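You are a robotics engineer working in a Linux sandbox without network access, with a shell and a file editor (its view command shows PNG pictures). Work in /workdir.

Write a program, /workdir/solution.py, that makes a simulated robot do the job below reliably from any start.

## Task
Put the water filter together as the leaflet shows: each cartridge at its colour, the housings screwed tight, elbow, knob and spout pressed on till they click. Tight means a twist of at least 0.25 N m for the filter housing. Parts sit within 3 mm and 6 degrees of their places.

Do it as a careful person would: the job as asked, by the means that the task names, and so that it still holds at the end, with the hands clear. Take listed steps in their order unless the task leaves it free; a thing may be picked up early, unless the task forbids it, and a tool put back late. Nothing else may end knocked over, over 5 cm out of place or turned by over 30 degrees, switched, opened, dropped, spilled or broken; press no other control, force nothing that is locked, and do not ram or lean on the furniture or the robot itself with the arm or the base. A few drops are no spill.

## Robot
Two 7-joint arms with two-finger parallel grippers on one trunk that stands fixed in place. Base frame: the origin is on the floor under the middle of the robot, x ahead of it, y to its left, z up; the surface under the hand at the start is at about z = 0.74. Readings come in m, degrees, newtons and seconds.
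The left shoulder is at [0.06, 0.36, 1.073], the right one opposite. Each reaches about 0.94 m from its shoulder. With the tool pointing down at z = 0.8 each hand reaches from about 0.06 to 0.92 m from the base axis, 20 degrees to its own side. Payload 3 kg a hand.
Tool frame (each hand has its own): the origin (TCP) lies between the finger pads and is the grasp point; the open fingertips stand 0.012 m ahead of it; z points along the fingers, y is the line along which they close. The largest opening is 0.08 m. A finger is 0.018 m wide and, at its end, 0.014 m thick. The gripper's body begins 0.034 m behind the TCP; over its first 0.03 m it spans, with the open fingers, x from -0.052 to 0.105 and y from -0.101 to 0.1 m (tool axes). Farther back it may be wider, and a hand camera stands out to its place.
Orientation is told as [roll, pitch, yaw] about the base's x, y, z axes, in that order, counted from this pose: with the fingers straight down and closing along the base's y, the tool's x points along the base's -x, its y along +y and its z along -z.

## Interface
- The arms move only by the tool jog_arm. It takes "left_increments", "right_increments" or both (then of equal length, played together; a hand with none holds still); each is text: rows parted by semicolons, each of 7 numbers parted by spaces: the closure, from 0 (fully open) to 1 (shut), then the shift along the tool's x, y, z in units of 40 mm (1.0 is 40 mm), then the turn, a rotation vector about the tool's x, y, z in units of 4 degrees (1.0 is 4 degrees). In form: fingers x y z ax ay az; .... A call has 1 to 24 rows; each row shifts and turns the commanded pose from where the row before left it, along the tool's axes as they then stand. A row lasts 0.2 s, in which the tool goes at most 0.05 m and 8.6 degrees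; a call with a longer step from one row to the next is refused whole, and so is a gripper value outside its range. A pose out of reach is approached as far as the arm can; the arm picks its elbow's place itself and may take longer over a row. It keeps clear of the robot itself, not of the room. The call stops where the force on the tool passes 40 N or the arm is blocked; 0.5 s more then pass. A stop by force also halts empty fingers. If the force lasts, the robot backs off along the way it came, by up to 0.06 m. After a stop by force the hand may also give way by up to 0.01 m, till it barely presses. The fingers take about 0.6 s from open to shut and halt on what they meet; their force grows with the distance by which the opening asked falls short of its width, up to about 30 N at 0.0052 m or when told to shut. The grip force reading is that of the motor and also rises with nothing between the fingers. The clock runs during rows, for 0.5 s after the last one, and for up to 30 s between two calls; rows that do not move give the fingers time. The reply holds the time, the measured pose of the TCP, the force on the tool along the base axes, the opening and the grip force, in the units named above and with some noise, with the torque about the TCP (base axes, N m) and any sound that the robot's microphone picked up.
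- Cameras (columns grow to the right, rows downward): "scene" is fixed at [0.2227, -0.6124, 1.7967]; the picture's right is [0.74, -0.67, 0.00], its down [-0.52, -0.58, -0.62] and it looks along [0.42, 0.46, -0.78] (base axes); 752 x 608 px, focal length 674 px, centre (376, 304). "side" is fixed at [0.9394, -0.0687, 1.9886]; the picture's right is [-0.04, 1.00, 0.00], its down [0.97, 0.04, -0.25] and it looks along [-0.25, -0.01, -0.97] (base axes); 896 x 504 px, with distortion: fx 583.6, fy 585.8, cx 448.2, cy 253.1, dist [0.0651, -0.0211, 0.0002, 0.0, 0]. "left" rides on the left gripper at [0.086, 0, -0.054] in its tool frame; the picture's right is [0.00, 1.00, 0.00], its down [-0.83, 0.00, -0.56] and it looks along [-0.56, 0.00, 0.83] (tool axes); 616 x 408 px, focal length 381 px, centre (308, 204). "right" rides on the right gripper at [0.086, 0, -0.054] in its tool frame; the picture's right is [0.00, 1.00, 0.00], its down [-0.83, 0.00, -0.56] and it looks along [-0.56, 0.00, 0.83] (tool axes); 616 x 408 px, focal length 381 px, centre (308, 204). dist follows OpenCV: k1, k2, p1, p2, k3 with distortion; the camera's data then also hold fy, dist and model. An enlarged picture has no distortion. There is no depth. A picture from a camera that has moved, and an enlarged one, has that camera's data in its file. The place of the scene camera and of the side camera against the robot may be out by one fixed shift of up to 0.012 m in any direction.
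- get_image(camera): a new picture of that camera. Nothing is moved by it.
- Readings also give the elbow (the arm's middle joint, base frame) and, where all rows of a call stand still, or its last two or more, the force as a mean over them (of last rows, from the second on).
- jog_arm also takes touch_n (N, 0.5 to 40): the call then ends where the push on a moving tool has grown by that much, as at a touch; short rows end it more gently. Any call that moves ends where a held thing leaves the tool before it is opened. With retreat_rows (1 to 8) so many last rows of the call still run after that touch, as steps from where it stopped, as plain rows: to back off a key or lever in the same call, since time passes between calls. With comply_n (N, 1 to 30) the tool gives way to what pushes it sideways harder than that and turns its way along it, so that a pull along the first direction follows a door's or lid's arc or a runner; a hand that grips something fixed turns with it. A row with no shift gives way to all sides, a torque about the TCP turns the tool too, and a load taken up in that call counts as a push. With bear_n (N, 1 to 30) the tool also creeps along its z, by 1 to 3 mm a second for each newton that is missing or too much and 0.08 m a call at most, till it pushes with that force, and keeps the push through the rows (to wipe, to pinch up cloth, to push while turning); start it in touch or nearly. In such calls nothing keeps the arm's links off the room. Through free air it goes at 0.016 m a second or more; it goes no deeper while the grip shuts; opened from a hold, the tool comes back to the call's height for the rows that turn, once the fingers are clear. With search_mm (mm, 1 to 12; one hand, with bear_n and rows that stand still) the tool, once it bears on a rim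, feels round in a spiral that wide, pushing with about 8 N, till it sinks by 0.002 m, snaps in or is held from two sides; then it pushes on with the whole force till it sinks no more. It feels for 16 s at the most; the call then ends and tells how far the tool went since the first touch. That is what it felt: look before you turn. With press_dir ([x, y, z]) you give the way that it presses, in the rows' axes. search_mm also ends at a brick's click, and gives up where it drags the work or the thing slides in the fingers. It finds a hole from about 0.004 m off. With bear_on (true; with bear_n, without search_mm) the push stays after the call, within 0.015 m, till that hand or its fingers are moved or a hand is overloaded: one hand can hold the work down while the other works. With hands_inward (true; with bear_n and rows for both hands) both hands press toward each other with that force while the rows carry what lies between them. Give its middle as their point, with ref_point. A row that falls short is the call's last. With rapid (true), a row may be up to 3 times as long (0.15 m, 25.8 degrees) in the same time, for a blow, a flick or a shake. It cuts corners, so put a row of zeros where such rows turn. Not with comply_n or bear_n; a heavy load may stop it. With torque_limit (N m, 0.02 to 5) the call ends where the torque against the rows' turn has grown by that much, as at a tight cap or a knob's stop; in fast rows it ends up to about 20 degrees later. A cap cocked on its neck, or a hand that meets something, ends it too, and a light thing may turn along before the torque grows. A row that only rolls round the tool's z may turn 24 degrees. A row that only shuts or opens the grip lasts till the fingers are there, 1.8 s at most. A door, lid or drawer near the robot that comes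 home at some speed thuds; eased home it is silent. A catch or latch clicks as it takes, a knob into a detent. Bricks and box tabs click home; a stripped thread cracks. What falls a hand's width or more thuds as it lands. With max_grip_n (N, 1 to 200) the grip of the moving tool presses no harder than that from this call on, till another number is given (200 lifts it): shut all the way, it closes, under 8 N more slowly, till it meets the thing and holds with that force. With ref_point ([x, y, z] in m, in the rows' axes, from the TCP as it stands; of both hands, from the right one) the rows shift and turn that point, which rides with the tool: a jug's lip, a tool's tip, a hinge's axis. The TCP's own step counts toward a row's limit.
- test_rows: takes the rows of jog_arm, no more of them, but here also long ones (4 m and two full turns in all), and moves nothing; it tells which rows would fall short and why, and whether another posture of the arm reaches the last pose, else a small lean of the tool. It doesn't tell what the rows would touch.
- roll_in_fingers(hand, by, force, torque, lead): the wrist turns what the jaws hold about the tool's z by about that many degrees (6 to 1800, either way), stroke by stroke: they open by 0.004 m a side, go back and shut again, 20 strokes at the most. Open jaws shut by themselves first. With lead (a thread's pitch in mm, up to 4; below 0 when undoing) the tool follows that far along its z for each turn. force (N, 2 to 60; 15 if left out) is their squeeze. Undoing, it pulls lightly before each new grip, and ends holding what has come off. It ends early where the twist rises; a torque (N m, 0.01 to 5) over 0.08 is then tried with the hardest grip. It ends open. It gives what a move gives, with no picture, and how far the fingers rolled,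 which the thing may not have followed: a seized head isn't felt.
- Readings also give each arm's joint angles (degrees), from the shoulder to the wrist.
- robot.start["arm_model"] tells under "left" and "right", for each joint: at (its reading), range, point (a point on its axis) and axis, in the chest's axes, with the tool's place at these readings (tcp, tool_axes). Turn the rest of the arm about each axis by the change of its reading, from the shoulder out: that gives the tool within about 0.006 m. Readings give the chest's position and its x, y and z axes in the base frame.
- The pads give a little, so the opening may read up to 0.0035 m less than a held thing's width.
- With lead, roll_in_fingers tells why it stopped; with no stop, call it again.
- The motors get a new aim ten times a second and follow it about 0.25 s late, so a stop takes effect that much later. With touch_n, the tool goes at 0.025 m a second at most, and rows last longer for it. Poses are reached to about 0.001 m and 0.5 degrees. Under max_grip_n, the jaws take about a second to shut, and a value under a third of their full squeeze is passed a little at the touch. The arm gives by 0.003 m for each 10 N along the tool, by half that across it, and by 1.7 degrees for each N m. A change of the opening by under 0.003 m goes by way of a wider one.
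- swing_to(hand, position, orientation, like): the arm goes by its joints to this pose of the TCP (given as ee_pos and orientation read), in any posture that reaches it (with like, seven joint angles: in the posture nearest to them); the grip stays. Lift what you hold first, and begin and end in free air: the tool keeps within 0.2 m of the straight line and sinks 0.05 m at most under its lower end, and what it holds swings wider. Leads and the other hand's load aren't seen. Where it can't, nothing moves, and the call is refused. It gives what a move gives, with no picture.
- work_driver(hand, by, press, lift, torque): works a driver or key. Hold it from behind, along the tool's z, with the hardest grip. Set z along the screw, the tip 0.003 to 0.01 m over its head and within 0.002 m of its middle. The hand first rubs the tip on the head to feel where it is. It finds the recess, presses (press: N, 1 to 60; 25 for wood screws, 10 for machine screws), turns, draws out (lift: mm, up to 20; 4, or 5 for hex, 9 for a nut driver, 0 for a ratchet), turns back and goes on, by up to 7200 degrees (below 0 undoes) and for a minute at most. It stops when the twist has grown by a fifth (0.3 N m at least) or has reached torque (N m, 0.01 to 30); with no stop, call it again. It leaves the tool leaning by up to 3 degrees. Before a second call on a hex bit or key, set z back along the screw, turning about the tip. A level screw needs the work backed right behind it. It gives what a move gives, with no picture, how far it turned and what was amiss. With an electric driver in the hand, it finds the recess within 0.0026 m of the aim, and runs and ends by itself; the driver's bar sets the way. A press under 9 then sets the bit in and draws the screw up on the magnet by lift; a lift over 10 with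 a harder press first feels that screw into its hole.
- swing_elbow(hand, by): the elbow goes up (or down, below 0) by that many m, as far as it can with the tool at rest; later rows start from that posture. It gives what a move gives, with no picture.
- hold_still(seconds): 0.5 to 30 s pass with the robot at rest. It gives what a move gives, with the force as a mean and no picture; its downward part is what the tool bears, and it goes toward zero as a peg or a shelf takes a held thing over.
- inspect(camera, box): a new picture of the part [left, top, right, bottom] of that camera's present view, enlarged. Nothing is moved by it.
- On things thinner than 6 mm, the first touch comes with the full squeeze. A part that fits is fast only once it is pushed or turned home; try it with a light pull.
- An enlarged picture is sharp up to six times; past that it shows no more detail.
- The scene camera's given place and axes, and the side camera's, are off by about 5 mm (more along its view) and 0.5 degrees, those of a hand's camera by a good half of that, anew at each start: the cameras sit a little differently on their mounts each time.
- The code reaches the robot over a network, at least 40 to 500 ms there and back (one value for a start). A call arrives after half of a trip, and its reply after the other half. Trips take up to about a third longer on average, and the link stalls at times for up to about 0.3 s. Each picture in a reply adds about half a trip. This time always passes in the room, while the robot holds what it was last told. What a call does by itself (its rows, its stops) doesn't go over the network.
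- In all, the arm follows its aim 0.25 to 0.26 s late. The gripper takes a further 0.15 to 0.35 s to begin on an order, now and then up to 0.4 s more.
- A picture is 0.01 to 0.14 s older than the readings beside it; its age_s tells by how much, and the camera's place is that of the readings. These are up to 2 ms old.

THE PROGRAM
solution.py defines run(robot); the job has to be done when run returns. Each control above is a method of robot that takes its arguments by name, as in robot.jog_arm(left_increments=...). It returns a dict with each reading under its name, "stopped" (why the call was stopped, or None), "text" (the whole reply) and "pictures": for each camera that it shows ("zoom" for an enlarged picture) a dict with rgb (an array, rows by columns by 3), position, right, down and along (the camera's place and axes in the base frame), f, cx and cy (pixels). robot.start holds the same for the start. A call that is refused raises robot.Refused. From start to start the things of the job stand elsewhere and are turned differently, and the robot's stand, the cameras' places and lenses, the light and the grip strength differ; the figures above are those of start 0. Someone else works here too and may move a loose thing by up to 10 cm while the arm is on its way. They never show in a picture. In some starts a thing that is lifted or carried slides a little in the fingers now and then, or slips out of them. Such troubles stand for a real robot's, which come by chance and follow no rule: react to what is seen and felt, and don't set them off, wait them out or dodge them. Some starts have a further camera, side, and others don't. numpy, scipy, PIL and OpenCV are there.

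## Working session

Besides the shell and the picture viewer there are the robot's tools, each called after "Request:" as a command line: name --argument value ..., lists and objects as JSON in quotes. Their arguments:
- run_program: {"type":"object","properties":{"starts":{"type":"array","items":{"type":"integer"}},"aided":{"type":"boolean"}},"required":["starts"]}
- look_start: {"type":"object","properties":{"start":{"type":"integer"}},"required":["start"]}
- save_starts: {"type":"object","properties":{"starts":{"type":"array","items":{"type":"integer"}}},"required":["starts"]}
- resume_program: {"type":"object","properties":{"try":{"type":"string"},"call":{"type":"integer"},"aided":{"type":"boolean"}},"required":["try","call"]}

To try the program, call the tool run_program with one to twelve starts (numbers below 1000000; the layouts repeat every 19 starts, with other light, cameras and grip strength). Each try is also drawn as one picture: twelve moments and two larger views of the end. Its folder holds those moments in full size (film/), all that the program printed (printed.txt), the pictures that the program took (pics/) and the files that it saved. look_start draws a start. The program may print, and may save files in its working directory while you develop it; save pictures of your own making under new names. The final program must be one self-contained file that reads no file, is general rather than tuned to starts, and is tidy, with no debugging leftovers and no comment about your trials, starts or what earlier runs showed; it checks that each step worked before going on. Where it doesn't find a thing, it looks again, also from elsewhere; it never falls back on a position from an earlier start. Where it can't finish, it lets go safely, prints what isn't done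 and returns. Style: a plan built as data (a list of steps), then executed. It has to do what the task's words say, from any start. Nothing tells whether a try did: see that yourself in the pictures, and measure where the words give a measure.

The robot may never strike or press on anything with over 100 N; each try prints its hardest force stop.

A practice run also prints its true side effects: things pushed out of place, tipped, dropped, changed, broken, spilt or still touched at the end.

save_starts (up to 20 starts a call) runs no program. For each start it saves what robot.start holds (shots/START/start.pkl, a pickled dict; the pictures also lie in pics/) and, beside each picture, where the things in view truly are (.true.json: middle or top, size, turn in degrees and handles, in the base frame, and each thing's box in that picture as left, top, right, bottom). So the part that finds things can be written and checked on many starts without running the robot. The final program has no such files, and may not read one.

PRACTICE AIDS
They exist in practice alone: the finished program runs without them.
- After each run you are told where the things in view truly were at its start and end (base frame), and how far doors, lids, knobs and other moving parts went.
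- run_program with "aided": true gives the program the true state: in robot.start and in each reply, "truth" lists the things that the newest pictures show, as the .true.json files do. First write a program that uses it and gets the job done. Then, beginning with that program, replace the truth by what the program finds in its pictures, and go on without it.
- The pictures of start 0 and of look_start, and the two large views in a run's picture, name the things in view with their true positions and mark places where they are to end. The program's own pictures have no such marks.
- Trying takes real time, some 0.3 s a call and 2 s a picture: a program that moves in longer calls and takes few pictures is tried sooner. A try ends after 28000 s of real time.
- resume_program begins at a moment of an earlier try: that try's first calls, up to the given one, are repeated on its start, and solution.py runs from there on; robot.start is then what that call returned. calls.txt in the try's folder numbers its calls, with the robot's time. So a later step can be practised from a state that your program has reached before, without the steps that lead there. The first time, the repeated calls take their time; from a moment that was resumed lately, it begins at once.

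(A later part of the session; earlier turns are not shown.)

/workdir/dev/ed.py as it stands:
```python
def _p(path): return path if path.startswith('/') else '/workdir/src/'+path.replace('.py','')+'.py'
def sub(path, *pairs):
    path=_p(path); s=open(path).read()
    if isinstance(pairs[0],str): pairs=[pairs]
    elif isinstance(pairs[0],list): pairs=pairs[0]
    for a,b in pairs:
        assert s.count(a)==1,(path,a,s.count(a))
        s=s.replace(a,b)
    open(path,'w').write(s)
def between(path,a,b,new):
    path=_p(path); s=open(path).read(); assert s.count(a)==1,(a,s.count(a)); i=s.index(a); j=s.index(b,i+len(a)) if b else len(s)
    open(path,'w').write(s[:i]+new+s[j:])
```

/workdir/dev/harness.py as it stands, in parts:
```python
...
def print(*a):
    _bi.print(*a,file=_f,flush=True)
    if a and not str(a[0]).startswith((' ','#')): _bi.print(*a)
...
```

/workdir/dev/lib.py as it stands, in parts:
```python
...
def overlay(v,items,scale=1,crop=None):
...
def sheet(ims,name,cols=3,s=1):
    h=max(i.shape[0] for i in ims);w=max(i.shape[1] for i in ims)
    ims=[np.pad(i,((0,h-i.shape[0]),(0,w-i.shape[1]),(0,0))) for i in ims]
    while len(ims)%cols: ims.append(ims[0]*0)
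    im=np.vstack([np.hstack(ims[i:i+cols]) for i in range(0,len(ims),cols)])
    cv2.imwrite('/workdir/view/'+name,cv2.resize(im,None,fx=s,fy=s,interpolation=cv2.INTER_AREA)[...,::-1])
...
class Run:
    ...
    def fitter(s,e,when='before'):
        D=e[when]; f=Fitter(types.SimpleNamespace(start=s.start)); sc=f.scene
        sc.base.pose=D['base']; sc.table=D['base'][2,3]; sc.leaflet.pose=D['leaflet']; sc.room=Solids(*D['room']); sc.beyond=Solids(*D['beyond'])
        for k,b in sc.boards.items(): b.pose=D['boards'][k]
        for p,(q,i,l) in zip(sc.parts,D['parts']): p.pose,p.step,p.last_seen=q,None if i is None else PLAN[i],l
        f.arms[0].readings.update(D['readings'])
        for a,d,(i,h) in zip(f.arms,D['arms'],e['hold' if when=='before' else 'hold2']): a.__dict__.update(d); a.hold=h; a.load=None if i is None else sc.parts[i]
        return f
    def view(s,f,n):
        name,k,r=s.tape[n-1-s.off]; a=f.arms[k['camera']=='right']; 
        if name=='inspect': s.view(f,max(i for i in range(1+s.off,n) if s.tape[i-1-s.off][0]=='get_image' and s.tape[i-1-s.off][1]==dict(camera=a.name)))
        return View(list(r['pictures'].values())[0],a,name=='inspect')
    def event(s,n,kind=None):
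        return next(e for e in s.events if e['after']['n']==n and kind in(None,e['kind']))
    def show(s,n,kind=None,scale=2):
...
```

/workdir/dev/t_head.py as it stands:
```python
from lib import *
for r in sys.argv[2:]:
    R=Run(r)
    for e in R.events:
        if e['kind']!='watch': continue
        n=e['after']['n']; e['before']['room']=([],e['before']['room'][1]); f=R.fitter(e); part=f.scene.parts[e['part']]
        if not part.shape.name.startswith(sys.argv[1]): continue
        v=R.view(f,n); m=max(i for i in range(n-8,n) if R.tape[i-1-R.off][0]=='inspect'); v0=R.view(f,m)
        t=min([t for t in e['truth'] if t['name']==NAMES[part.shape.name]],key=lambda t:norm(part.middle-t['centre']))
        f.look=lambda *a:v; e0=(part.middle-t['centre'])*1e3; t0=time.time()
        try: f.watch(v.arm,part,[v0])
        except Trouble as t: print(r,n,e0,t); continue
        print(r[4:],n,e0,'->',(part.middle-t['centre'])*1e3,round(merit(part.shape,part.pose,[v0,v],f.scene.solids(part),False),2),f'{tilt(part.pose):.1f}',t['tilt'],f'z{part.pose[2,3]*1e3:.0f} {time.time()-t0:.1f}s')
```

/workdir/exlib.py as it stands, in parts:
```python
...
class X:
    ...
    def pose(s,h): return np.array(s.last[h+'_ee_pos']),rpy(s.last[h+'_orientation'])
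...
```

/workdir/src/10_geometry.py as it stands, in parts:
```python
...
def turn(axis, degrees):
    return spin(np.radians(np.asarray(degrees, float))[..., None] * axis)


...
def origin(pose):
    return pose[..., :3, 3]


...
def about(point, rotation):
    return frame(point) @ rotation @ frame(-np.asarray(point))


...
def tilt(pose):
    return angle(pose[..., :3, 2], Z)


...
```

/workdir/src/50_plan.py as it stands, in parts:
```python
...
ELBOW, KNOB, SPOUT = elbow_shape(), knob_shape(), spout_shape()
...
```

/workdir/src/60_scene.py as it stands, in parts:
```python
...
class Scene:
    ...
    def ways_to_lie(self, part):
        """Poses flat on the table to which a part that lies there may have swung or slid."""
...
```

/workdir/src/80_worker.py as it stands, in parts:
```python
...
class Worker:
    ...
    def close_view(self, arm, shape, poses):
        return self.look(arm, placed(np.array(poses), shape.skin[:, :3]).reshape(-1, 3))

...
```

Request:
run_program --starts '[0,3,8,13,14,15]' --aided true

```text
start 0: the program ran to its end; ended at 1230 s after 697 calls; force stops 0; side effects: none; picture: runs/022_start0/film.png
truly, at the start (base frame, m): sealing ring middle [0.639, 0.212, 0.76], turned 88.0 degrees; sediment cartridge middle [0.832, 0.276, 0.795], turned -17.0 degrees; sealing ring middle [0.734, 0.21, 0.76], turned 88.0 degrees; carbon cartridge middle [0.798, 0.459, 0.787], turned -128.0 degrees; sealing ring middle [0.829, 0.207, 0.76], turned 88.0 degrees; mineral cartridge middle [0.781, 0.347, 0.795], turned -107.0 degrees; thimble strainer middle [0.619, -0.033, 0.754], turned 169.0 degrees; filter housing middle [0.565, -0.472, 0.767], turned 121.0 degrees; filter housing middle [0.759, -0.362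, 0.802], turned 155.0 degrees; filter housing middle [0.895, -0.412, 0.802], turned -31.0 degrees; inlet elbow middle [0.654, -0.297, 0.77], turned -51.0 degrees; tap knob middle [0.819, -0.231, 0.76], turned -153.0 degrees; swivel spout middle [0.927, -0.315, 0.753], turned 164.0 degrees; lemon curd jar middle [0.542, -0.772, 0.775], turned -90.0 degrees; plum jam jar middle [0.542, -0.877, 0.775], turned -90.0 degrees; cartridge board middle [0.735, 0.265, 0.75], turned -92.0 degrees
truly, at the end (base frame, m): sealing ring middle [0.795, -0.107, 0.776], turned 59.0 degrees; sediment cartridge middle [0.796, 0.064, 0.821], turned 64.0 degrees; sealing ring middle [0.795, -0.021, 0.776], turned -122.0 degrees; carbon cartridge middle [0.794, -0.022, 0.821], turned 13.0 degrees; sealing ring middle [0.796, 0.063, 0.776], turned 37.0 degrees; mineral cartridge middle [0.795, -0.106, 0.821], turned -47.0 degrees; thimble strainer middle [0.728, 0.079, 0.788], turned 69.0 degrees; filter housing middle [0.795, -0.107, 0.833], turned 54.0 degrees; filter housing middle [0.796, 0.063, 0.833], turned 46.0 degrees; filter housing middle [0.795, -0.022, 0.833], turned -18.0 degrees; inlet elbow middle [0.728, 0.087, 0.796], turned -90.0 degrees; tap knob middle [0.727, -0.021, 0.79], turned 116.0 degrees; swivel spout middle [0.927, -0.315, 0.753], turned 164.0 degrees; housing board middle [0.767, -0.327, 0.754], turned -90.0 degrees; water filter base middle [0.767, -0.022, 0.768], turned -90.0 degrees; leaflet middle [1.037, -0.022, 0.873], turned -90.0 degrees
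spout clicke..nto its post: no grasp reaches it where it was seen
spout clicke..nto its post: no grasp reaches it where it was seen
spout clicke..nto its post: no grasp reaches it where it was seen
spout clicke..nto its post: no grasp reaches it where it was seen
spout clicke..nto its post: no grasp reaches it where it was seen
spout clicke..nto its post: no grasp reaches it where it was seen
spout clicke..nto its post: no grasp reaches it where it was seen
spout clicke..nto its post: no grasp reaches it where it was seen
spout clicke..nto its post: no grasp reaches it where it was seen
spout clicke..nto its post: no grasp reaches it where it was seen
CRASH RuntimeError: harness limit

start 3: the program ran to its end; ended at 1034 s after 675 calls; force stops 0; side effects: none; picture: runs/022_start3/film.png
truly, at the start (base frame, m): sealing ring middle [0.565, 0.252, 0.76], turned 91.0 degrees; sediment cartridge middle [0.892, 0.313, 0.787], turned 3.0 degrees; sealing ring middle [0.66, 0.254, 0.76], turned 91.0 degrees; carbon cartridge middle [0.478, 0.471, 0.787], turned -75.0 degrees; sealing ring middle [0.755, 0.255, 0.76], turned 91.0 degrees; mineral cartridge middle [0.709, 0.503, 0.758], turned 7.0 degrees; thimble strainer middle [0.466, -0.235, 0.754], turned 33.0 degrees; filter housing middle [0.553, -0.306, 0.802], turned 138.0 degrees; filter housing middle [0.656, -0.298, 0.802], turned 152.0 degrees; filter housing middle [0.868, -0.44, 0.767], turned 40.0 degrees; inlet elbow middle [0.638, -0.221, 0.77], turned 43.0 degrees; tap knob middle [0.713, -0.22, 0.76], turned 64.0 degrees; swivel spout middle [0.786, -0.251, 0.754], turned 97.0 degrees; cartridge board middle [0.659, 0.309, 0.75], turned -89.0 degrees; housing board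 middle [0.666, -0.273, 0.754], turned -86.0 degrees; water filter base middle [0.667, 0.028, 0.768], turned -90.0 degrees
truly, at the end (base frame, m): sealing ring middle [0.694, -0.057, 0.776], turned -19.0 degrees; sediment cartridge middle [0.695, 0.112, 0.821], turned 173.0 degrees; sealing ring middle [0.695, 0.113, 0.776], turned 81.0 degrees; carbon cartridge middle [0.694, 0.029, 0.821], turned -116.0 degrees; sealing ring middle [0.694, 0.027, 0.776], turned 72.0 degrees; mineral cartridge middle [0.693, -0.057, 0.821], turned -135.0 degrees; thimble strainer middle [0.628, 0.128, 0.788], turned -77.0 degrees; filter housing middle [0.694, 0.028, 0.833], turned 66.0 degrees; filter housing middle [0.695, 0.113, 0.833], turned 80.0 degrees; filter housing middle [0.693, -0.057, 0.833], turned -143.0 degrees; inlet elbow middle [0.627, 0.136, 0.796], turned -91.0 degrees; tap knob middle [0.626, 0.028, 0.79], turned -97.0 degrees; swivel spout middle [0.625, -0.096, 0.847], turned -91.0 degrees
The water filter is put together.

start 8: the program ran to its end; ended at 1027 s after 654 calls; force stops 0; side effects: none; picture: runs/022_start8/film.png
truly, at the start (base frame, m): sealing ring middle [0.573, 0.385, 0.76], turned 90.0 degrees; sediment cartridge middle [0.8, 0.256, 0.757], turned -173.0 degrees; sealing ring middle [0.668, 0.385, 0.76], turned 90.0 degrees; carbon cartridge middle [0.386, 0.319, 0.787], turned -169.0 degrees; sealing ring middle [0.763, 0.386, 0.76], turned 90.0 degrees; mineral cartridge middle [0.638, 0.463, 0.795], turned -179.0 degrees; thimble strainer middle [0.68, -0.17, 0.762], turned -35.0 degrees; filter housing middle [0.442, -0.14, 0.794], turned -4.0 degrees; filter housing middle [0.667, -0.237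, 0.802], turned 90.0 degrees; filter housing middle [0.756, -0.28, 0.802], turned 14.0 degrees; inlet elbow middle [0.635, -0.034, 0.755], turned 148.0 degrees; tap knob middle [0.719, -0.047, 0.758], turned -113.0 degrees; swivel spout middle [0.775, -0.126, 0.821], turned -90.0 degrees; cartridge board middle [0.667, 0.44, 0.75], turned -90.0 degrees; housing board middle [0.667, -0.177, 0.754], turned -90.0 degrees; water filter base middle [0.667, 0.128, 0.768], turned -90.0 degrees
truly, at the end (base frame, m): sealing ring middle [0.694, 0.043, 0.776], turned 38.0 degrees; sediment cartridge middle [0.696, 0.213, 0.821], turned -96.0 degrees; sealing ring middle [0.696, 0.214, 0.776], turned -71.0 degrees; carbon cartridge middle [0.696, 0.128, 0.821], turned -179.0 degrees; sealing ring middle [0.695, 0.129, 0.776], turned 58.0 degrees; mineral cartridge middle [0.694, 0.043, 0.821], turned -170.0 degrees; thimble strainer middle [0.628, 0.229, 0.788], turned -147.0 degrees; filter housing middle [0.696, 0.213, 0.833], turned 28.0 degrees; filter housing middle [0.696, 0.128, 0.833], turned -70.0 degrees; filter housing middle [0.695, 0.043, 0.833], turned 36.0 degrees; inlet elbow middle [0.635, -0.037, 0.753], turned 128.0 degrees; tap knob middle [0.719, -0.047, 0.758], turned -112.0 degrees; swivel spout middle [0.775, -0.126, 0.821], turned -90.0 degrees; water filter base middle [0.668, 0.128, 0.768], turned -90.0 degrees; housing board middle [0.667, -0.177, 0.754], turned -90.0 degrees; leaflet middle [0.937, 0.128, 0.873], turned -90.0 degrees
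elbow clicke..to the inlet: reaching: stopped in row 1 (left hand): TOUCH
elbow clicke..to the inlet: no grasp reaches it where it was seen
elbow clicke..to the inlet: no grasp reaches it where it was seen
elbow clicke..to the inlet: no grasp reaches it where it was seen
elbow clicke..to the inlet: no grasp reaches it where it was seen
elbow clicke..to the inlet: no grasp reaches it where it was seen
elbow clicke..to the inlet: no grasp reaches it where it was seen
elbow clicke..to the inlet: no grasp reaches it where it was seen
elbow clicke..to the inlet: no grasp reaches it where it was seen
elbow clicke..to the inlet: no grasp reaches it where it was seen
CRASH RuntimeError: harness limit

start 13: the program ran to its end; ended at 1327 s after 855 calls; force stops 1, the hardest at 40 N; side effects: none; picture: runs/022_start13/film.png
truly, at the start (base frame, m): sealing ring middle [0.549, 0.385, 0.76], turned 82.0 degrees; sediment cartridge middle [0.872, 0.398, 0.787], turned 20.0 degrees; sealing ring middle [0.643, 0.372, 0.76], turned 82.0 degrees; carbon cartridge middle [0.62, 0.549, 0.795], turned -85.0 degrees; sealing ring middle [0.737, 0.359, 0.76], turned 82.0 degrees; mineral cartridge middle [0.693, 0.466, 0.795], turned 49.0 degrees; thimble strainer middle [0.762, 0.171, 0.754], turned 94.0 degrees; filter housing middle [0.442, -0.293, 0.768], turned -80.0 degrees; filter housing middle [0.681, -0.233, 0.802], turned -32.0 degrees; filter housing middle [0.745, -0.416, 0.767], turned -162.0 degrees; inlet elbow middle [0.594, -0.214, 0.77], turned 32.0 degrees; tap knob middle [0.654, -0.162, 0.76], turned -48.0 degrees; swivel spout middle [0.729, -0.138, 0.758], turned 30.0 degrees; housing board middle [0.654, -0.22, 0.754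], turned -83.0 degrees; cartridge board middle [0.65, 0.427, 0.75], turned -98.0 degrees; water filter base middle [0.667, 0.128, 0.768], turned -90.0 degrees
truly, at the end (base frame, m): sealing ring middle [0.695, 0.043, 0.776], turned 43.0 degrees; sediment cartridge middle [0.695, 0.213, 0.821], turned -177.0 degrees; sealing ring middle [0.695, 0.128, 0.776], turned 60.0 degrees; carbon cartridge middle [0.696, 0.128, 0.821], turned -85.0 degrees; sealing ring middle [0.696, 0.213, 0.776], turned 11.0 degrees; mineral cartridge middle [0.696, 0.043, 0.821], turned 3.0 degrees; thimble strainer middle [0.628, 0.228, 0.788], turned -79.0 degrees; filter housing middle [0.696, 0.128, 0.833], turned -95.0 degrees; filter housing middle [0.696, 0.213, 0.833], turned 168.0 degrees; filter housing middle [0.696, 0.043, 0.833], turned 25.0 degrees; inlet elbow middle [0.628, 0.236, 0.796], turned -90.0 degrees; tap knob middle [0.628, 0.128, 0.79], turned 22.0 degrees; swivel spout middle [0.627, 0.004, 0.847], turned -90.0 degrees; lemon curd jar middle [0.442, -0.622, 0.775], turned -90.0 degrees
sealing ring..he blue neck: the ring slipped out
blue cartrid..t its colour: the blue cartridge slipped out
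housing scre..ck cartridge: it found no way there
housing scre..ck cartridge: it found no way there
housing scre..ck cartridge: it found no way there
housing scre..ck cartridge: rising: stopped in row 8 (right hand): the force on the tool passed its limit at 40 N (the readings 
housing scre..ck cartridge: letting go: fell short
The water filter is put together.

start 14: the program ran to its end; ended at 1476 s after 877 calls; force stops 0; side effects: none; picture: runs/022_start14/film.png
truly, at the start (base frame, m): sealing ring middle [0.57, 0.221, 0.76], turned 92.0 degrees; sediment cartridge middle [0.796, 0.313, 0.795], turned 172.0 degrees; sealing ring middle [0.665, 0.224, 0.76], turned 92.0 degrees; carbon cartridge middle [0.44, 0.259, 0.758], turned -89.0 degrees; sealing ring middle [0.76, 0.228, 0.76], turned 92.0 degrees; mineral cartridge middle [0.604, 0.379, 0.795], turned 118.0 degrees; thimble strainer middle [0.596, -0.324, 0.762], turned 77.0 degrees; filter housing middle [0.529, -0.382, 0.802], turned -79.0 degrees; filter housing middle [0.627, -0.397, 0.802], turned -32.0 degrees; filter housing middle [0.855, -0.478, 0.767], turned 68.0 degrees; inlet elbow middle [0.641, -0.196, 0.753], turned 166.0 degrees; tap knob middle [0.667, -0.286, 0.76], turned -66.0 degrees; swivel spout middle [0.732, -0.345, 0.757], turned 100.0 degrees; water filter base middle [0.667, -0.022, 0.768], turned -90.0 degrees; housing board middle [0.627, -0.362, 0.754], turned -83.0 degrees; cartridge board middle [0.663, 0.279, 0.75], turned -88.0 degrees
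truly, at the end (base frame, m): sealing ring middle [0.695, -0.107, 0.776], turned -108.0 degrees; sediment cartridge middle [0.696, 0.063, 0.821], turned -177.0 degrees; sealing ring middle [0.695, 0.063, 0.776], turned 82.0 degrees; carbon cartridge middle [0.694, -0.022, 0.821], turned 122.0 degrees; sealing ring middle [0.694, -0.022, 0.776], turned 51.0 degrees; mineral cartridge middle [0.693, -0.107, 0.821], turned -83.0 degrees; thimble strainer middle [0.628, 0.079, 0.788], turned -114.0 degrees; filter housing middle [0.695, -0.022, 0.833], turned -57.0 degrees; filter housing middle [0.695, 0.063, 0.833], turned 0.0 degrees; filter housing middle [0.694, -0.107, 0.833], turned -104.0 degrees; inlet elbow middle [0.627, 0.086, 0.796], turned -90.0 degrees; tap knob middle [0.627, -0.022, 0.79], turned 113.0 degrees; swivel spout middle [0.626, -0.146, 0.847], turned -90.0 degrees
black cartri..t its colour: letting go: fell short
elbow clicke..to the inlet: reaching: stopped in row 1 (right hand): TOUCH
The water filter is put together.

start 15: the program ran to its end; ended at 1496 s after 846 calls; force stops 0; side effects: none; picture: runs/022_start15/film.png
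truly, at the start (base frame, m): sealing ring middle [0.572, 0.278, 0.76], turned 90.0 degrees; sediment cartridge middle [0.694, 0.373, 0.795], turned 175.0 degrees; sealing ring middle [0.667, 0.278, 0.76], turned 90.0 degrees; carbon cartridge middle [0.451, 0.318, 0.757], turned -84.0 degrees; sealing ring middle [0.762, 0.278, 0.76], turned 90.0 degrees; mineral cartridge middle [0.601, 0.448, 0.795], turned 111.0 degrees; thimble strainer middle [0.426, -0.295, 0.754], turned -13.0 degrees; filter housing middle [0.59, -0.469, 0.767], turned 178.0 degrees; filter housing middle [0.617, -0.288, 0.802], turned 170.0 degrees; filter housing middle [0.781, -0.25, 0.802], turned 155.0 degrees; inlet elbow middle [0.606, -0.207, 0.77], turned 54.0 degrees; tap knob middle [0.725, -0.177, 0.76], turned -50.0 degrees; swivel spout middle [0.87, -0.211, 0.751], turned -50.0 degrees; housing board middle [0.667, -0.277, 0.754], turned -90.0 degrees; water filter base middle [0.667, 0.028, 0.768], turned -90.0 degrees; cartridge board middle [0.667, 0.333, 0.75], turned -90.0 degrees
truly, at the end (base frame, m): sealing ring middle [0.694, -0.057, 0.776], turned -70.0 degrees; sediment cartridge middle [0.694, 0.113, 0.821], turned 6.0 degrees; sealing ring middle [0.693, 0.113, 0.776], turned 50.0 degrees; carbon cartridge middle [0.694, 0.028, 0.821], turned 135.0 degrees; sealing ring middle [0.694, 0.028, 0.776], turned 71.0 degrees; mineral cartridge middle [0.694, -0.057, 0.821], turned -119.0 degrees; thimble strainer middle [0.626, 0.128, 0.788], turned -143.0 degrees; filter housing middle [0.694, -0.057, 0.833], turned -58.0 degrees; filter housing middle [0.694, 0.028, 0.833], turned -167.0 degrees; filter housing middle [0.694, 0.113, 0.833], turned -143.0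 degrees; inlet elbow middle [0.625, 0.136, 0.796], turned -89.0 degrees; tap knob middle [0.626, 0.028, 0.79], turned 159.0 degrees; swivel spout middle [0.626, -0.096, 0.847], turned -90.0 degrees
sealing ring..he blue neck: reaching: stopped in row 1 (left hand): TOUCH
housing scre..ue cartridge: the fingers closed to 0.000 m on the housing
spout clicke..nto its post: the spout lies otherwise than planned
spout clicke..nto its post: the spout slipped out
The water filter is put together.
```

```bash
cd /workdir; for s in 0 3 8 13 14 15; do grep '# END' runs/022_start$s/log.txt; done; echo; dev/sm 022_start0 12 | head -20; echo; dev/sm 022_start8 10 | head -20; grep -n -B12 'reaching' runs/022_start8/log.txt | cut -c1-220
```

```text
# END real 2253s cpu 180s pics 157
# END real 1901s cpu 145s pics 156
# END real 2070s cpu 165s pics 150
# END real 2307s cpu 173s pics 182
# END real 2753s cpu 172s pics 182
# END real 2652s cpu 345s pics 221

642 STEP 12 spout clicked onto its post at call 642 real 2069s cpu 120s
642 spout clicke..nto its post: no grasp reaches it where it was seen
649 spout clicke..nto its post: no grasp reaches it where it was seen
655 spout clicke..nto its post: no grasp reaches it where it was seen
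661 spout clicke..nto its post: no grasp reaches it where it was seen
667 spout clicke..nto its post: no grasp reaches it where it was seen
673 spout clicke..nto its post: no grasp reaches it where it was seen
679 spout clicke..nto its post: no grasp reaches it where it was seen
685 spout clicke..nto its post: no grasp reaches it where it was seen
691 spout clicke..nto its post: no grasp reaches it where it was seen
697 spout clicke..nto its post: no grasp reaches it where it was seen
697 CRASH RuntimeError: harness limit
697 
697 END real 2253s cpu 180s pics 157

585 STEP 10 elbow clicked onto the inlet at call 585 real 1860s cpu 119s
585 LEG elbow [634.8 -34.5 756.3] tilt 77 -> [481.5 72.5 758.3] left p1 a90 t13 r51/180 c17.8 f0 swNone
592 watch elbow [613.2 -45.1 754.4] err [-0.7 0.9 1. ] tilt 80.3/90
594 elbow clicke..to the inlet: reaching: r1 TOUCH
606 elbow clicke..to the inlet: no grasp reaches it where it was seen
612 elbow clicke..to the inlet: no grasp reaches it where it was seen
618 elbow clicke..to the inlet: no grasp reaches it where it was seen
624 elbow clicke..to the inlet: no grasp reaches it where it was seen
630 elbow clicke..to the inlet: no grasp reaches it where it was seen
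636 elbow clicke..to the inlet: no grasp reaches it where it was seen
642 elbow clicke..to the inlet: no grasp reaches it where it was seen
648 elbow clicke..to the inlet: no grasp reaches it where it was seen
654 elbow clicke..to the inlet: no grasp reaches it where it was seen
654 CRASH RuntimeError: harness limit
654 
654 END real 2070s cpu 165s pics 150
721-# STEP 10 elbow clicked onto the inlet at call 585 real 1860s cpu 119s
722-# LEG elbow [634.8 -34.5 756.3] tilt 77 -> [481.5  72.5 758.3] left p1 a90 t13 r51/180 c17.8 f0 swNone
723-   586 t886 swing r   [ 350.3 -400.3 1122.9] [0.0, -0.1, 0.2] F [0.2, 0.7, 0.0] M [-0.02, 0.01, 0.01] w 0.0799 
724-   587 t890 swing l   [572.   -9.8 909.7] [2.4, -13.1, 51.1] F [0.5, -0.1, 0.1] M [-0.01, 0.02, -0.02] w 0.0798 
725-   588 get_image left  pic 121
726-   589 inspect left [82.0, 29.0, 285.0, 163.0] pic 122
727-   590 t892 swing l   [618.8 -46.8 910.1] [2.5, -13.0, 51.0] F [-0.4, -0.1, 0.0] M [-0.01, 0.0, -0.02] w 0.0798 
728-   591 t895 jog_a l (11, '0.00')  [617.6 -46.6 808.3] [2.4, -13.1, 51.1] F [0.24, -0.09, -0.35] M [0.05, 0.01, 0.05] w 0.0798 
729-   592 inspect left [154.0, 159.0, 431.0, 342.0] pic 123
730-# watch elbow [613.2 -45.1 754.4] err [-0.7  0.9  1. ] tilt 80.3/90 hd -19/128.0
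731-   593 t897 jog_a l (4, '0.47')  [618.6 -40.9 799.7] [0.2, -9.9, 40.7] F [-0.16, 0.15, -0.07] M [0.01, 0.0, 0.05] w 0.0418 
732-   594 t899 jog_a l (1, '0.47') {'touch_n': 8} [619.8 -38.9 784.8] [0.3, -9.9, 40.7] F [0.4, -0.2, 0.1] M [0.04, 0.0, -0.01] w 0.0418 ["stopped in row 1 (left hand): TOUCH; the commanded pose now lies on the row's li
733:elbow clicke..to the inlet: reaching: stopped in row 1 (left hand): TOUCH
```

```bash
cd /workdir; dev/sm 022_start13 7 8 | cut -c1-140; grep -n 'REFUSED' runs/022_start13/log.txt | cut -c1-330 | head -5
```

```text
438 STEP 7 housing screwed tight over the black c at call 438 real 1137s cpu 110s
438 LEG housing [442.4 -293.9 768.5] tilt 90 -> home left p0 a30 t60 r-170/170 c3.4 f170 swNone
439 439 swing_to REFUSED it found no way there; nothing moved {hand: left,position: 
440 440 swing_to REFUSED it found no way there; nothing moved {hand: left,position: 
441 441 swing_to REFUSED it found no way there; nothing moved {hand: left,position: 
441 housing scre..ck c: it found no way there
441 LEG housing [442.4 -293.9 768.5] tilt 90 -> home left p0 a30 t60 r-170/170 c4.9 f170 swNone
442 442 swing_to REFUSED it found no way there; nothing moved {hand: left,position: 
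443 443 swing_to REFUSED it found no way there; nothing moved {hand: left,position: 
444 444 swing_to REFUSED it found no way there; nothing moved {hand: left,position: 
444 housing scre..ck c: it found no way there
444 LEG housing [442.4 -293.9 768.5] tilt 90 -> [440. -20. 740.6] left p0 a45 t46 r-174/140 c5.6 f150 swNone
447 447 swing_to REFUSED it found no way there; nothing moved {hand: left,position: 
447 447 swing_to REFUSED it found no way there; nothing moved {hand: left,position: 
448 448 swing_to REFUSED it found no way there; nothing moved {hand: left,position: 
448 housing scre..ck c: it found no way there
448 LEG housing [442.4 -293.9 768.5] tilt 90 -> [440. -20. 740.6] left p0 a45 t46 r-166/140 c5.7 f130 swNone
453 watch housing [493.8 -282.5 769.3] err [-1.1 0.8 1.4] tilt 89.9/90
460 w 0.0537 [r8 the force on the tool passed its limit at 40 N (
460 housing scre..ck c: rising: r8 the force on the tool passed its limit at 40 N (the readings 
463 load housing dtool [-2.1 -0.4 2.8] [0. -1.9 -0.1] sup 0.57 err [-0.5 0. 1.1] tilt 87.7/89
477 LEG housing [424.6 -24. 767.9] tilt 90 -> home left p0 a30 t60 r-140/170 c3.1 f170 swNone
484 watch housing [464.8 11.1 767.1] err [-0.6 -0.2 0.3] tilt 89.8/90
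494 load housing dtool [-0.3 -0.8 0.2] [0.1 -0.2 -0.3] sup 0.67 err [0.2 0.2 0.4] tilt 0.7/0
497 load housing dtool [0.1 -0. 0.3] [-0. 0.5 0.1] sup 0.74 err [-0.2 0.9 0.9] tilt 0.6/0
505 housing scre..ck c: letting go: fell short
540 watch housing [694.8 127.8 778.9] err [-0. -0.2 -0.4] tilt 0.1/0
552:   439 swing_to REFUSED it found no way there; nothing moved {'hand': 'left', 'position': [0.3482437158808289, -0.24993635607256084, 0.9196970315592019], 'orientation': [-0.03418136665677728, 59.86952656506933, -169.80696396684914], 'like': [78.14493657324479, 35.73458221583646, -0.9365084388123492, 98.629296693692, -68.4341
554:   440 swing_to REFUSED it found no way there; nothing moved {'hand': 'left', 'position': [0.3482437158808289, -0.24993635607256084, 0.9196970315592019], 'orientation': [-0.03418136665677728, 59.86952656506933, -169.80696396684914], 'like': [78.14493657324479, 35.73458221583646, -0.9365084388123492, 98.629296693692, -68.4341
556:   441 swing_to REFUSED it found no way there; nothing moved {'hand': 'left', 'position': [0.3482437158808289, -0.24993635607256084, 0.9196970315592019], 'orientation': [-0.03418136665677728, 59.86952656506933, -169.80696396684914], 'like': [78.14493657324479, 35.73458221583646, -0.9365084388123492, 98.629296693692, -68.4341
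560:   442 swing_to REFUSED it found no way there; nothing moved {'hand': 'left', 'position': [0.3482437158808289, -0.24993635607256084, 0.9196970315592019], 'orientation': [-0.03418136665677728, 59.86952656506933, -169.80696396684914], 'like': [78.14493657324479, 35.73458221583646, -0.9365084388123492, 98.629296693692, -68.4341
562:   443 swing_to REFUSED it found no way there; nothing moved {'hand': 'left', 'position': [0.3482437158808289, -0.24993635607256084, 0.9196970315592019], 'orientation': [-0.03418136665677728, 59.86952656506933, -169.80696396684914], 'like': [78.14493657324479, 35.73458221583646, -0.9365084388123492, 98.629296693692, -68.4341
```

```bash
cd /workdir; dev/ln 022_start13 445 476 | cut -c1-230; echo; dev/ln 022_start13 500 506 | cut -c1-330; grep -n -B5 'fell short' runs/022_start14/log.txt | cut -c1-330
```

```text
 447 swing_to REFUSED it found no way there; nothing moved {hand: left,position: [0.36728805136640863,-0.3133367222015098,0.9173479539322634],orientation: [-13.99441165678213,44.004548339761
 447 swing_to REFUSED it found no way there; nothing moved {hand: left,position: [0.36369511563053747,-0.28588255075866487,0.917450415440602],orientation: [-14.060478428737751,44.16968407162
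 447 t696 swing l [361. -270.9 917.6] [-14.0,44.2,-179.5] F [-0.4,-0.3,-0.2] M [-0.01,-0.01,-0.03] w 0.0799 
 448 swing_to REFUSED it found no way there; nothing moved {hand: left,position: [0.36369511563053747,-0.28588255075866487,0.917450415440602],orientation: [-14.060478428737751,44.16968407162
housing scre..ck cartridge: it found no way there
# LEG housing [442.4 -293.9 768.5] tilt 90 -> [440. -20. 740.6] left p0 a45 t46 r-166/140 c5.7 f130 swNone
 448 t702 swing l [354.7 -244.2 917.4] [14.2,43.8,-159.8] F [-1.0,0.0,-1.1] M [0.0,-0.02,-0.02] w 0.0799 
 451 t704 swing l [365.6 -301.8 916.9] [13.8,43.8,-160.0] F [-0.8,0.1,-0.5] M [-0.02,-0.01,0.01] w 0.0799 
 452 t707 l (12,0.00) [364.6 -301.8 803.5] [14.4,44.2,-159.6] F [-0.01,0.26,-0.24] M [0.03,0.0,-0.02] w 0.0799 
# watch housing [493.8 -282.5 769.3] err [-1.1 0.8 1.4] tilt 89.9/90 hd -170/-80.0
 454 t708 l (3,0.15) [367.5 -300.6 798.2] [13.9,43.9,-159.9] F [-0.12,-0.09,-0.11] M [-0.01,0.03,0.0] w 0.067 
 455 t710 l (1,0.15) {touch_n: 8} [388.5 -298.9 779. ] [13.9,43.9,-159.9] F [-0.4,0.1,-0.2] M [0.0,-0.01,0.02] w 0.067 
 456 t711 l (1,0.15) {touch_n: 8} [392.5 -300.4 775.3] [13.9,43.9,-159.9] F [-0.1,0.7,-1.4] M [0.04,0.0,0.01] w 0.067 
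 457 t712 l (1,0.15) {touch_n: 8} [396.8 -300.6 770.3] [13.5,44.3,-160.2] F [0.3,0.0,0.0] M [-0.03,-0.02,0.0] w 0.067 
 458 t714 l (1,1.00) {max_grip_n: 200} [397. -299.9 770.3] [13.5,44.4,-160.3] F [0.0,0.16,0.07] M [-0.03,-0.05,0.02] w 0.0537 
 459 t716 l (3,1.00) {touch_n: 15} [396.6 -300.9 800.3] [13.5,44.3,-160.3] F [-0.6,0.6,-2.0] M [0.02,0.05,-0.03] w 0.0537 
 460 t718 l (8,1.00) [393.3 -299.3 993.5] [13.1,44.4,-160.6] F [-0.5,-0.3,-0.5] M [0.0,0.01,-0.01] w 0.0537 [r8 the force on the tool passed its limit at 40 N (the readings are from after th
housing scre..ck cartridge: rising: r8 the force on the tool passed its limit at 40 N (the readings 
 461 t720 hold_ l {seconds: 1} [393.1 -299.3 993.5] [13.1,44.4,-160.6] F [-0.34,0.09,-1.11] M [-0.02,0.01,0.02] w 0.0537 
 462 t722 swing l [385.9 -48.9 943.8] [13.9,44.1,-130.2] F [0.4,0.8,-1.0] M [-0.04,0.06,-0.01] w 0.0537 
# load housing dtool [-2.1 -0.4 2.8] [0. -1.9 -0.1] sup 0.57 err [-0.5 0. 1.1] tilt 87.7/89 hd -140/-50.0
 464 t724 swing l [385.5 -49.6 947. ] [14.4,46.4,-129.3] F [0.2,-0.5,-0.2] M [-0.03,0.02,0.0] w 0.0537 
 465 t728 l (16,1.00) [386.1 -49. 785. ] [14.4,46.5,-129.8] F [-0.04,-0.09,-0.68] M [-0.03,0.02,0.0] w 0.0537 
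 466 t730 l (3,1.00) {touch_n: 3} [385.7 -48.9 770.4] [14.4,46.5,-129.8] F [-0.4,0.3,0.8] M [0.02,0.07,-0.02] w 0.0537 ["r3 TOUCH
 467 t731 l (1,0.17) [385.7 -48.9 770.4] [14.4,46.5,-129.8] F [0.36,-0.03,0.04] M [0.02,0.03,-0.03] w 0.0659 
 468 t732 l (4,0.17) [357.9 -64.5 799.7] [14.4,46.5,-129.9] F [-0.1,0.1,-0.2] M [-0.02,-0.01,0.01] w 0.0659 
 469 t734 l (3,0.00) [358.1 -64.5 799.7] [14.4,46.5,-129.8] F [0.02,0.09,0.1] M [0.01,0.03,-0.01] w 0.0798 
 470 t736 l (4,0.00) [358.3 -64.2 918.4] [14.3,46.4,-129.9] F [0.0,-0.2,0.5] M [0.02,0.0,0.04] w 0.0798 
 471 t739 swing l [349.9 399.9 1122.4] [0.0,-0.1,0.0] F [0.3,0.2,-0.5] M [0.01,-0.01,0.0] w 0.0798 
 472 t741 swing r [337.3 -74.6 1017.8] [0.1,4.9,33.6] F [0.3,0.6,0.2] M [-0.04,0.01,-0.02] w 0.0801 
 474 t744 swing r [338.2 35.4 1017.9] [0.0,4.6,-33.6] F [0.3,-0.1,0.4] M [-0.02,0.0,0.01] w 0.0801 
 476 t748 swing r [426. -14.1 1031.7] [0.0,27.5,45.0] F [-0.2,0.5,0.1] M [0.01,0.0,0.03] w 0.0801 

 500 t791 l (1,1.00) {touch_n: 4} [698.2 126.8 900.4] [0.0,-30.2,169.7] F [0.3,-0.4,-1.0] M [-0.08,0.0,0.02] w 0.054 
 501 t792 l (1,1.00) {touch_n: 4} [697.4 127.9 895.1] [0.5,-30.4,169.4] F [-0.5,-0.1,-0.6] M [0.01,-0.02,0.0] w 0.054 
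 502 t793 l (2,1.00) {touch_n: 3} [696.5 127.7 888.7] [0.2,-30.2,169.6] F [-5.0,2.7,0.4] M [0.1,-0.16,0.0] w 0.054 ["r2 TOUCH
 503 t794 l (1,1.00) {touch_n: 4} [696.5 127.7 888.7] [0.2,-30.2,169.6] F [-1.8,0.5,0.9] M [0.14,-0.15,-0.02] w 0.054 ["r1 TOUCH
 504 t796 l (1,0.17) [696.8 127.9 888. ] [0.2,-30.2,169.6] F [-2.18,0.93,0.65] M [-0.01,0.01,0.01] w 0.0656 
 505 t797 l (4,0.17) [709.5 125.3 908.5] [0.2,-30.2,169.6] F [-0.5,0.4,0.2] M [-0.02,0.05,-0.03] w 0.0656 [left hand out of reach,approached as far as the arm can: row 3 (row 3: the arm is s
housing scre..ck cartridge: letting go: fell short
 506 t800 l (4,0.00) [684.2 130.7 994.5] [-0.4,-33.5,169.9] F [-0.3,0.5,0.0] M [0.0,0.01,0.02] w 0.0798 
261-   196 t334 swing l   [460.7  19.  974.1] [0.3, 77.9, -59.6] F [0.6, -0.2, -0.7] M [0.05, 0.02, 0.0] w 0.0346 
262-   197 t338 jog_a l (14, '1.00')  [460.1  19.7 834.6] [0.2, 77.9, -59.6] F [0.0, -0.37, -0.78] M [0.06, -0.01, 0.03] w 0.0343 
263-   198 t340 jog_a l (3, '1.00') {'touch_n': 3} [459.4  18.5 818.5] [0.2, 77.9, -59.6] F [0.4, -0.3, -0.1] M [0.03, -0.01, -0.01] w 0.034 ["stopped in row 3 (left hand): TOUCH; the commanded pose now lies on the row's line, as far along as the tool g"]
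264-   199 t341 jog_a l (1, '0.42')  [459.5  18.6 818.6] [0.3, 77.9, -60.1] F [-0.09, -0.09, 0.04] M [0.02, 0.02, -0.03] w 0.0461 
265-   200 t342 jog_a l (4, '0.42')  [466.1   7.7 820.8] [-0.8, 77.8, -61.1] F [-0.2, -0.2, 1.1] M [-0.03, -0.04, 0.01] w 0.0461 ['left hand out of reach, approached as far as the arm can: row 2 (row 2: the arm is stretched; short by 0.009 m']
266:black cartri..t its colour: letting go: fell short
```

```bash
cd /workdir/dev; export OMP_NUM_THREADS=1; python - <<'EOF'
from lib import *
R=Run('022_start8'); e=R.event(592,'watch'); f=R.fitter(e,'after'); p=f.scene.parts[e['part']]
ims=[overlay(R.view(f,n),[(ELBOW,p.pose)],1) for n in (589,592)]
R=Run('022_start14')
for e in R.events:
    if e['kind']=='watch' and R.fitter(e).scene.parts[e['part']].shape is ELBOW and len(ims)<6: ims.append(R.show(e['after']['n'],'watch',1)); print(e['after']['n'])
sheet(ims,'a.png',cols=3,s=0.85)
EOF
cd ..; dev/sm 022_start14 10 11; grep -B4 'reaching' runs/022_start14/log.txt | cut -c1-200
```

```text
625
644
651
677
619 STEP 10 elbow clicked onto the inlet at call 619 real 1973s cpu 127s
619 LEG elbow [641. -195.8 753. ] tilt 89 -> [469.9 -100.5 758. ] right p1 a90 t5 r76/135 c16.4 f0 swNone
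625 watch elbow [628.2 -215.2 754.5] err [-0.2 -0.1 0.3] tilt 88.1/90
634 load elbow dtool [0.1 0.1 -1.2] [0. 0.3 -0.5] sup 0.66 err [-0.2 0.2 1.1] tilt 90.1/91
644 watch elbow [468.1 -102.1 756.4] err [-0.2 -0.2 1.4] tilt 89.2/90
644 carried elbow None
644 LEG elbow [458.8 -81.2 754.4] tilt 89 -> seat left p1 a-75 t16 r-45/80 c10.0 f180 swNone
651 watch elbow [468.1 -101.7 754.9] err [-0.1 0.2 0.2] tilt 89.1/90
660 load elbow dtool [-0.9 -0. -0.2] [-0.6 -0.6 0. ] sup 0.87 err [-0. 0.6 -0.9] tilt 0.6/1
663 load elbow dtool [-0.1 0. 0. ] [-0.3 -0. -0. ] sup 0.85 err [-0.2 0.6 -1.7] tilt 0.2/0
677 watch elbow [627.8 79.2 774.4] err [-1.2 -4. -1.1] tilt 0.0/0
677 carried elbow (array([0.9,0. ,34. ]),np.False_)
677 LEG elbow [619.8 79. 795.9] tilt 0 -> home right p0 a20 t20 r21/-70 c2.0 f-270 sw-91.41105090828955
684 watch elbow [628.5 78.8 774.4] err [-0.5 -5.1 -1.1] tilt 0.0/0
686 w 0.042 [heard: snap,"r1 TOUCH
686 elbow clicke..to the inlet: reaching: r1 TOUCH
698 LEG elbow [621. 83.4 795.8] tilt 0 -> home right p0 a30 t30 r-8/-60 c1.1 f90 sw-51.885453960583504
705 watch elbow [627.6 78.1 774.4] err [0.3 0. -0.1] tilt 0.0/0
711 w 0.0294 [heard: pop]
713 w 0.0294 [heard: snap,"r2 TOUCH
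721 watch elbow [627.4 78. 774.3] err [0.3 0. -0.2] tilt 0.0/0
721 carried elbow (array([0.6,0. ,34. ]),np.True_)
   684 inspect right [181.0, 138.0, 447.0, 314.0] pic 149
# watch elbow [628.5  78.8 774.4] err [-0.5 -5.1 -1.1] tilt 0.0/0 hd -174/-38.0
   685 t1164 jog_a r (3, '0.47')  [614.3  73.3 842.7] [-0.1, -19.9, 26.1] F [0.11, 0.31, -0.41] M [-0.02, 0.0, -0.01] w 0.042 
   686 t1165 jog_a r (1, '0.47') {'touch_n': 8} [617.4  75.9 831.8] [0.0, -19.9, 26.6] F [-1.3, -0.6, 2.3] M [0.04, 0.07, 0.04] w 0.042 ['heard: snap', "stopped in row 1 (right hand): TOUCH; the comma
elbow clicke..to the inlet: reaching: stopped in row 1 (right hand): TOUCH
```

View /workdir/view/a.png

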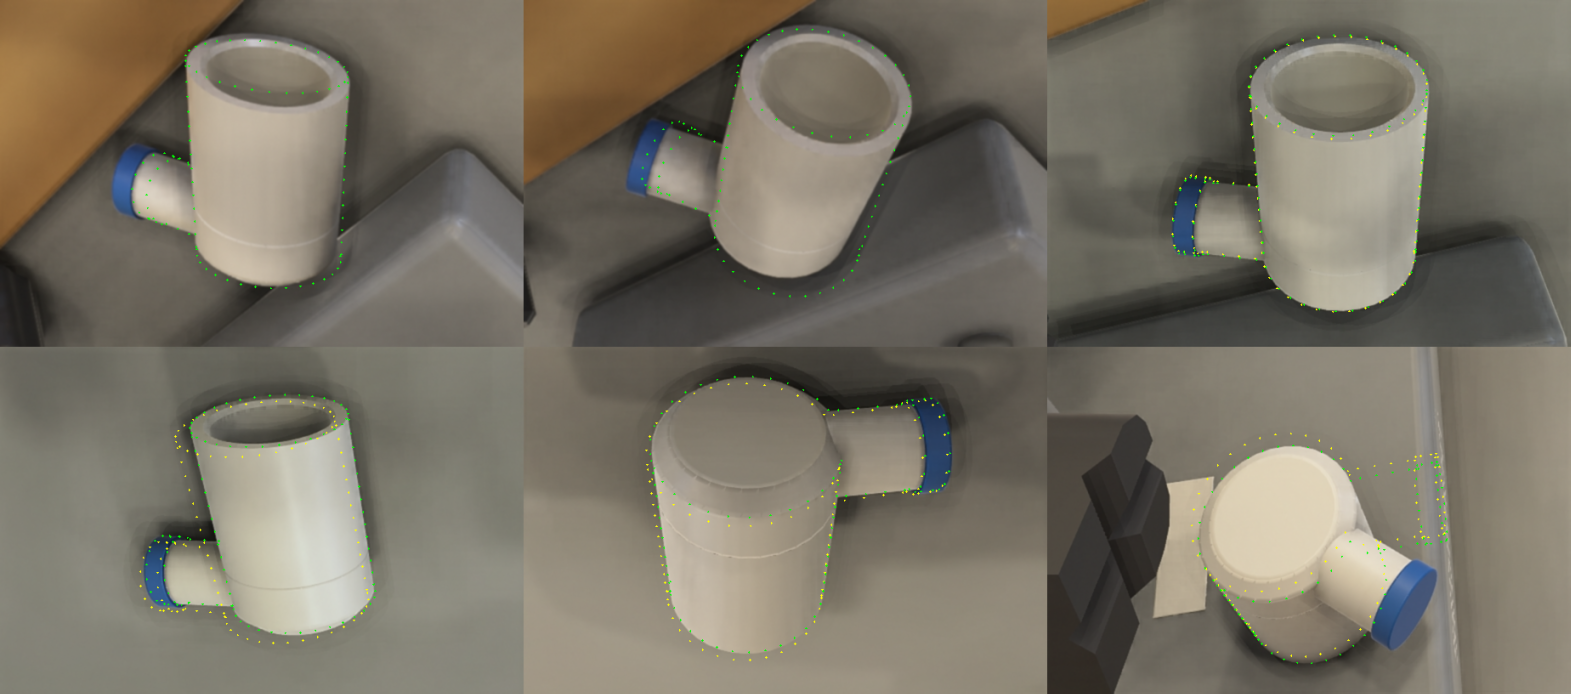

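```bash
cd /workdir/dev; export OMP_NUM_THREADS=1; python - <<'EOF'
from ed import *
between('85_fitter','''        flat = scene.ways_to_lie(part) if''','''        views = [*views, self.close_view(arm, part.shape, guesses + flat)]''','''        flat = scene.ways_to_lie(part)
        if part.shape.glossy:
            guesses += list(about(origin(part.pose), turn(Z, [-12, -7, -3, 3, 7, 12])) @ part.pose)
        guesses += [pose for pose in part.pose @ np.array(part.shape.twins)[1:] if abs(tilt(pose) - tilt(part.pose)) < 20]
''')
EOF
python - <<'EOF'
from lib import *
R=Run('022_start14')
for n in 625,644,651:
    e=R.event(n,'watch'); f=R.fitter(e,'after'); p=f.scene.parts[e['part']]; print(np.degrees(np.arcsin(p.pose[2,0])),tilt(p.pose),(p.pose[2,3]-f.scene.table)*1e3)
EOF
python t_head.py elbow 022_start8 022_start14 022_start13;python t_head.py hous 022_start13 022_start15
```

```text
-13.670999195590964 88.0958346579279 14.1088309284515
-16.51557308292792 89.2292069083779 16.04005289987731
-14.150980115483446 89.11031594067859 14.525309990881418
start8 592 [-0.2  2.5  3.3] -> [-1.6 -1.4  2.4] 0.43 90.0 90 z758 2.9s
start14 625 [-0.   0.2  0. ] -> [-0.2 -0.1  0.3] 0.62 88.1 90 z754 2.1s
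start14 644 [0.7 1.3 3.8] -> [-0.2 -0.2  1.4] 0.63 89.2 90 z756 2.2s
start14 651 [-0.2 -0.2  1.4] -> [-0.1  0.2  0.2] 0.6 89.1 90 z755 2.7s
start14 677 [-1.4 -3.7  4.4] -> [ 0.5  1.  -1.1] 0.8 0.0 0 z774 0.7s
start14 684 [-1.6 -3.2  1.8] -> [ 1.2  0.8 -1. ] 0.68 0.0 0 z774 0.8s
start14 705 [0.1 0.6 2.8] -> [ 0.3  0.  -0.1] 0.7 0.0 0 z774 0.9s
start14 721 [ 0.4  0.3 -0.1] -> [ 0.3  0.  -0.2] 0.69 0.0 0 z774 1.0s
start13 723 [ 0.5 -1.4  0.1] -> [ 0.9 -0.9  0.1] 0.74 0.0 0 z749 0.6s
start13 749 [-0.1 -0.9  0.2] -> [ 0.1 -0.7  0.1] 0.61 0.0 0 z775 0.6s
start13 367 [-0.2 -0.6  0.3] -> [-0.2 -0.1  0.3] 0.58 0.1 0 z749 0.1s
start13 393 [-0.  -0.7  0.6] -> [ 0.3 -0.6  0. ] 0.63 0.3 0 z788 0.1s
start13 438 [-0.4 -0.6  0.3] -> [-0.2 -0.2  0.2] 0.64 0.4 0 z779 0.1s
start13 453 [ 0.4 -0.9  0.5] -> [-1.   0.9  0.8] 0.59 89.9 90 z769 2.6s
start13 484 [ 0.6 -1.   0.9] -> [-0.8 -0.3  1.1] 0.51 89.9 90 z768 2.9s
start13 540 [-0.3 -0.2  0.5] -> [-0.  -0.2 -0.4] 0.67 0.1 0 z779 0.1s
start13 547 [ 0.2 -0.2  0.5] -> [-0.1 -0.2  1.1] 0.71 90.3 90 z768 2.1s
start13 566 [-1.4  1.1  2.8] -> [ 0.4 -0.8  0.4] 0.58 90.0 90 z768 2.4s
start13 573 [ 0.3 -0.9  0.3] -> [ 0.5 -0.6  1. ] 0.54 89.9 90 z769 3.1s
start13 598 [0.5 0.2 0.5] -> [ 0.4 -0.5  0.5] 0.63 0.0 0 z789 0.1s
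start13 634 [-0.8 -0.7  0.4] -> [-0.8 -0.4  0.2] 0.65 0.2 0 z779 0.1s
start15 359 [0.6 0.5 0.5] -> [-0.5  0.6  0.5] 0.62 0.1 0 z749 0.1s
start15 384 [-0.5 -0.3  0.9] -> [-0.2 -0.5 -0.8] 0.66 0.1 0 z787 0.1s
start15 427 [-0.1  0.6  0.5] -> [-0.1  0.4 -0.7] 0.66 0.1 0 z779 0.1s
start15 434 [0.2 0.  0.5] -> [-0.1  0.4  0.5] 0.58 0.0 0 z749 0.1s
start15 459 [ 0.8 -0.3  0.7] -> [ 0.1 -0.2  0. ] 0.62 0.0 0 z788 0.1s
start15 500 [0.2 0.1 0.5] -> [ 0.6 -0.7 -1.3] 0.63 0.1 0 z778 0.1s
start15 507 [-0.4 -0.1  0.8] -> [-0.6 -0.4  1.2] 0.54 89.8 90 z768 2.9s
start15 526 [-5.  -5.5 -0.5] -> [-1.4 -5.   0.5] 0.2 0.0 0 z741 0.1s
start15 532 [97.6 -4.   0.5] -> [99.3  1.3  0.5] 0.32 0.0 0 z741 0.1s
start15 555 [-0.1  0.   0.5] -> [0.2 0.2 0.5] 0.63 0.1 0 z741 0.1s
start15 582 [-0.4  0.   0.6] -> [ 0.  -0.4 -0.9] 0.59 0.2 0 z787 0.1s
start15 617 [0.3 0.2 0.5] -> [ 0.3  0.2 -0.3] 0.65 0.1 0 z779 0.1s
```

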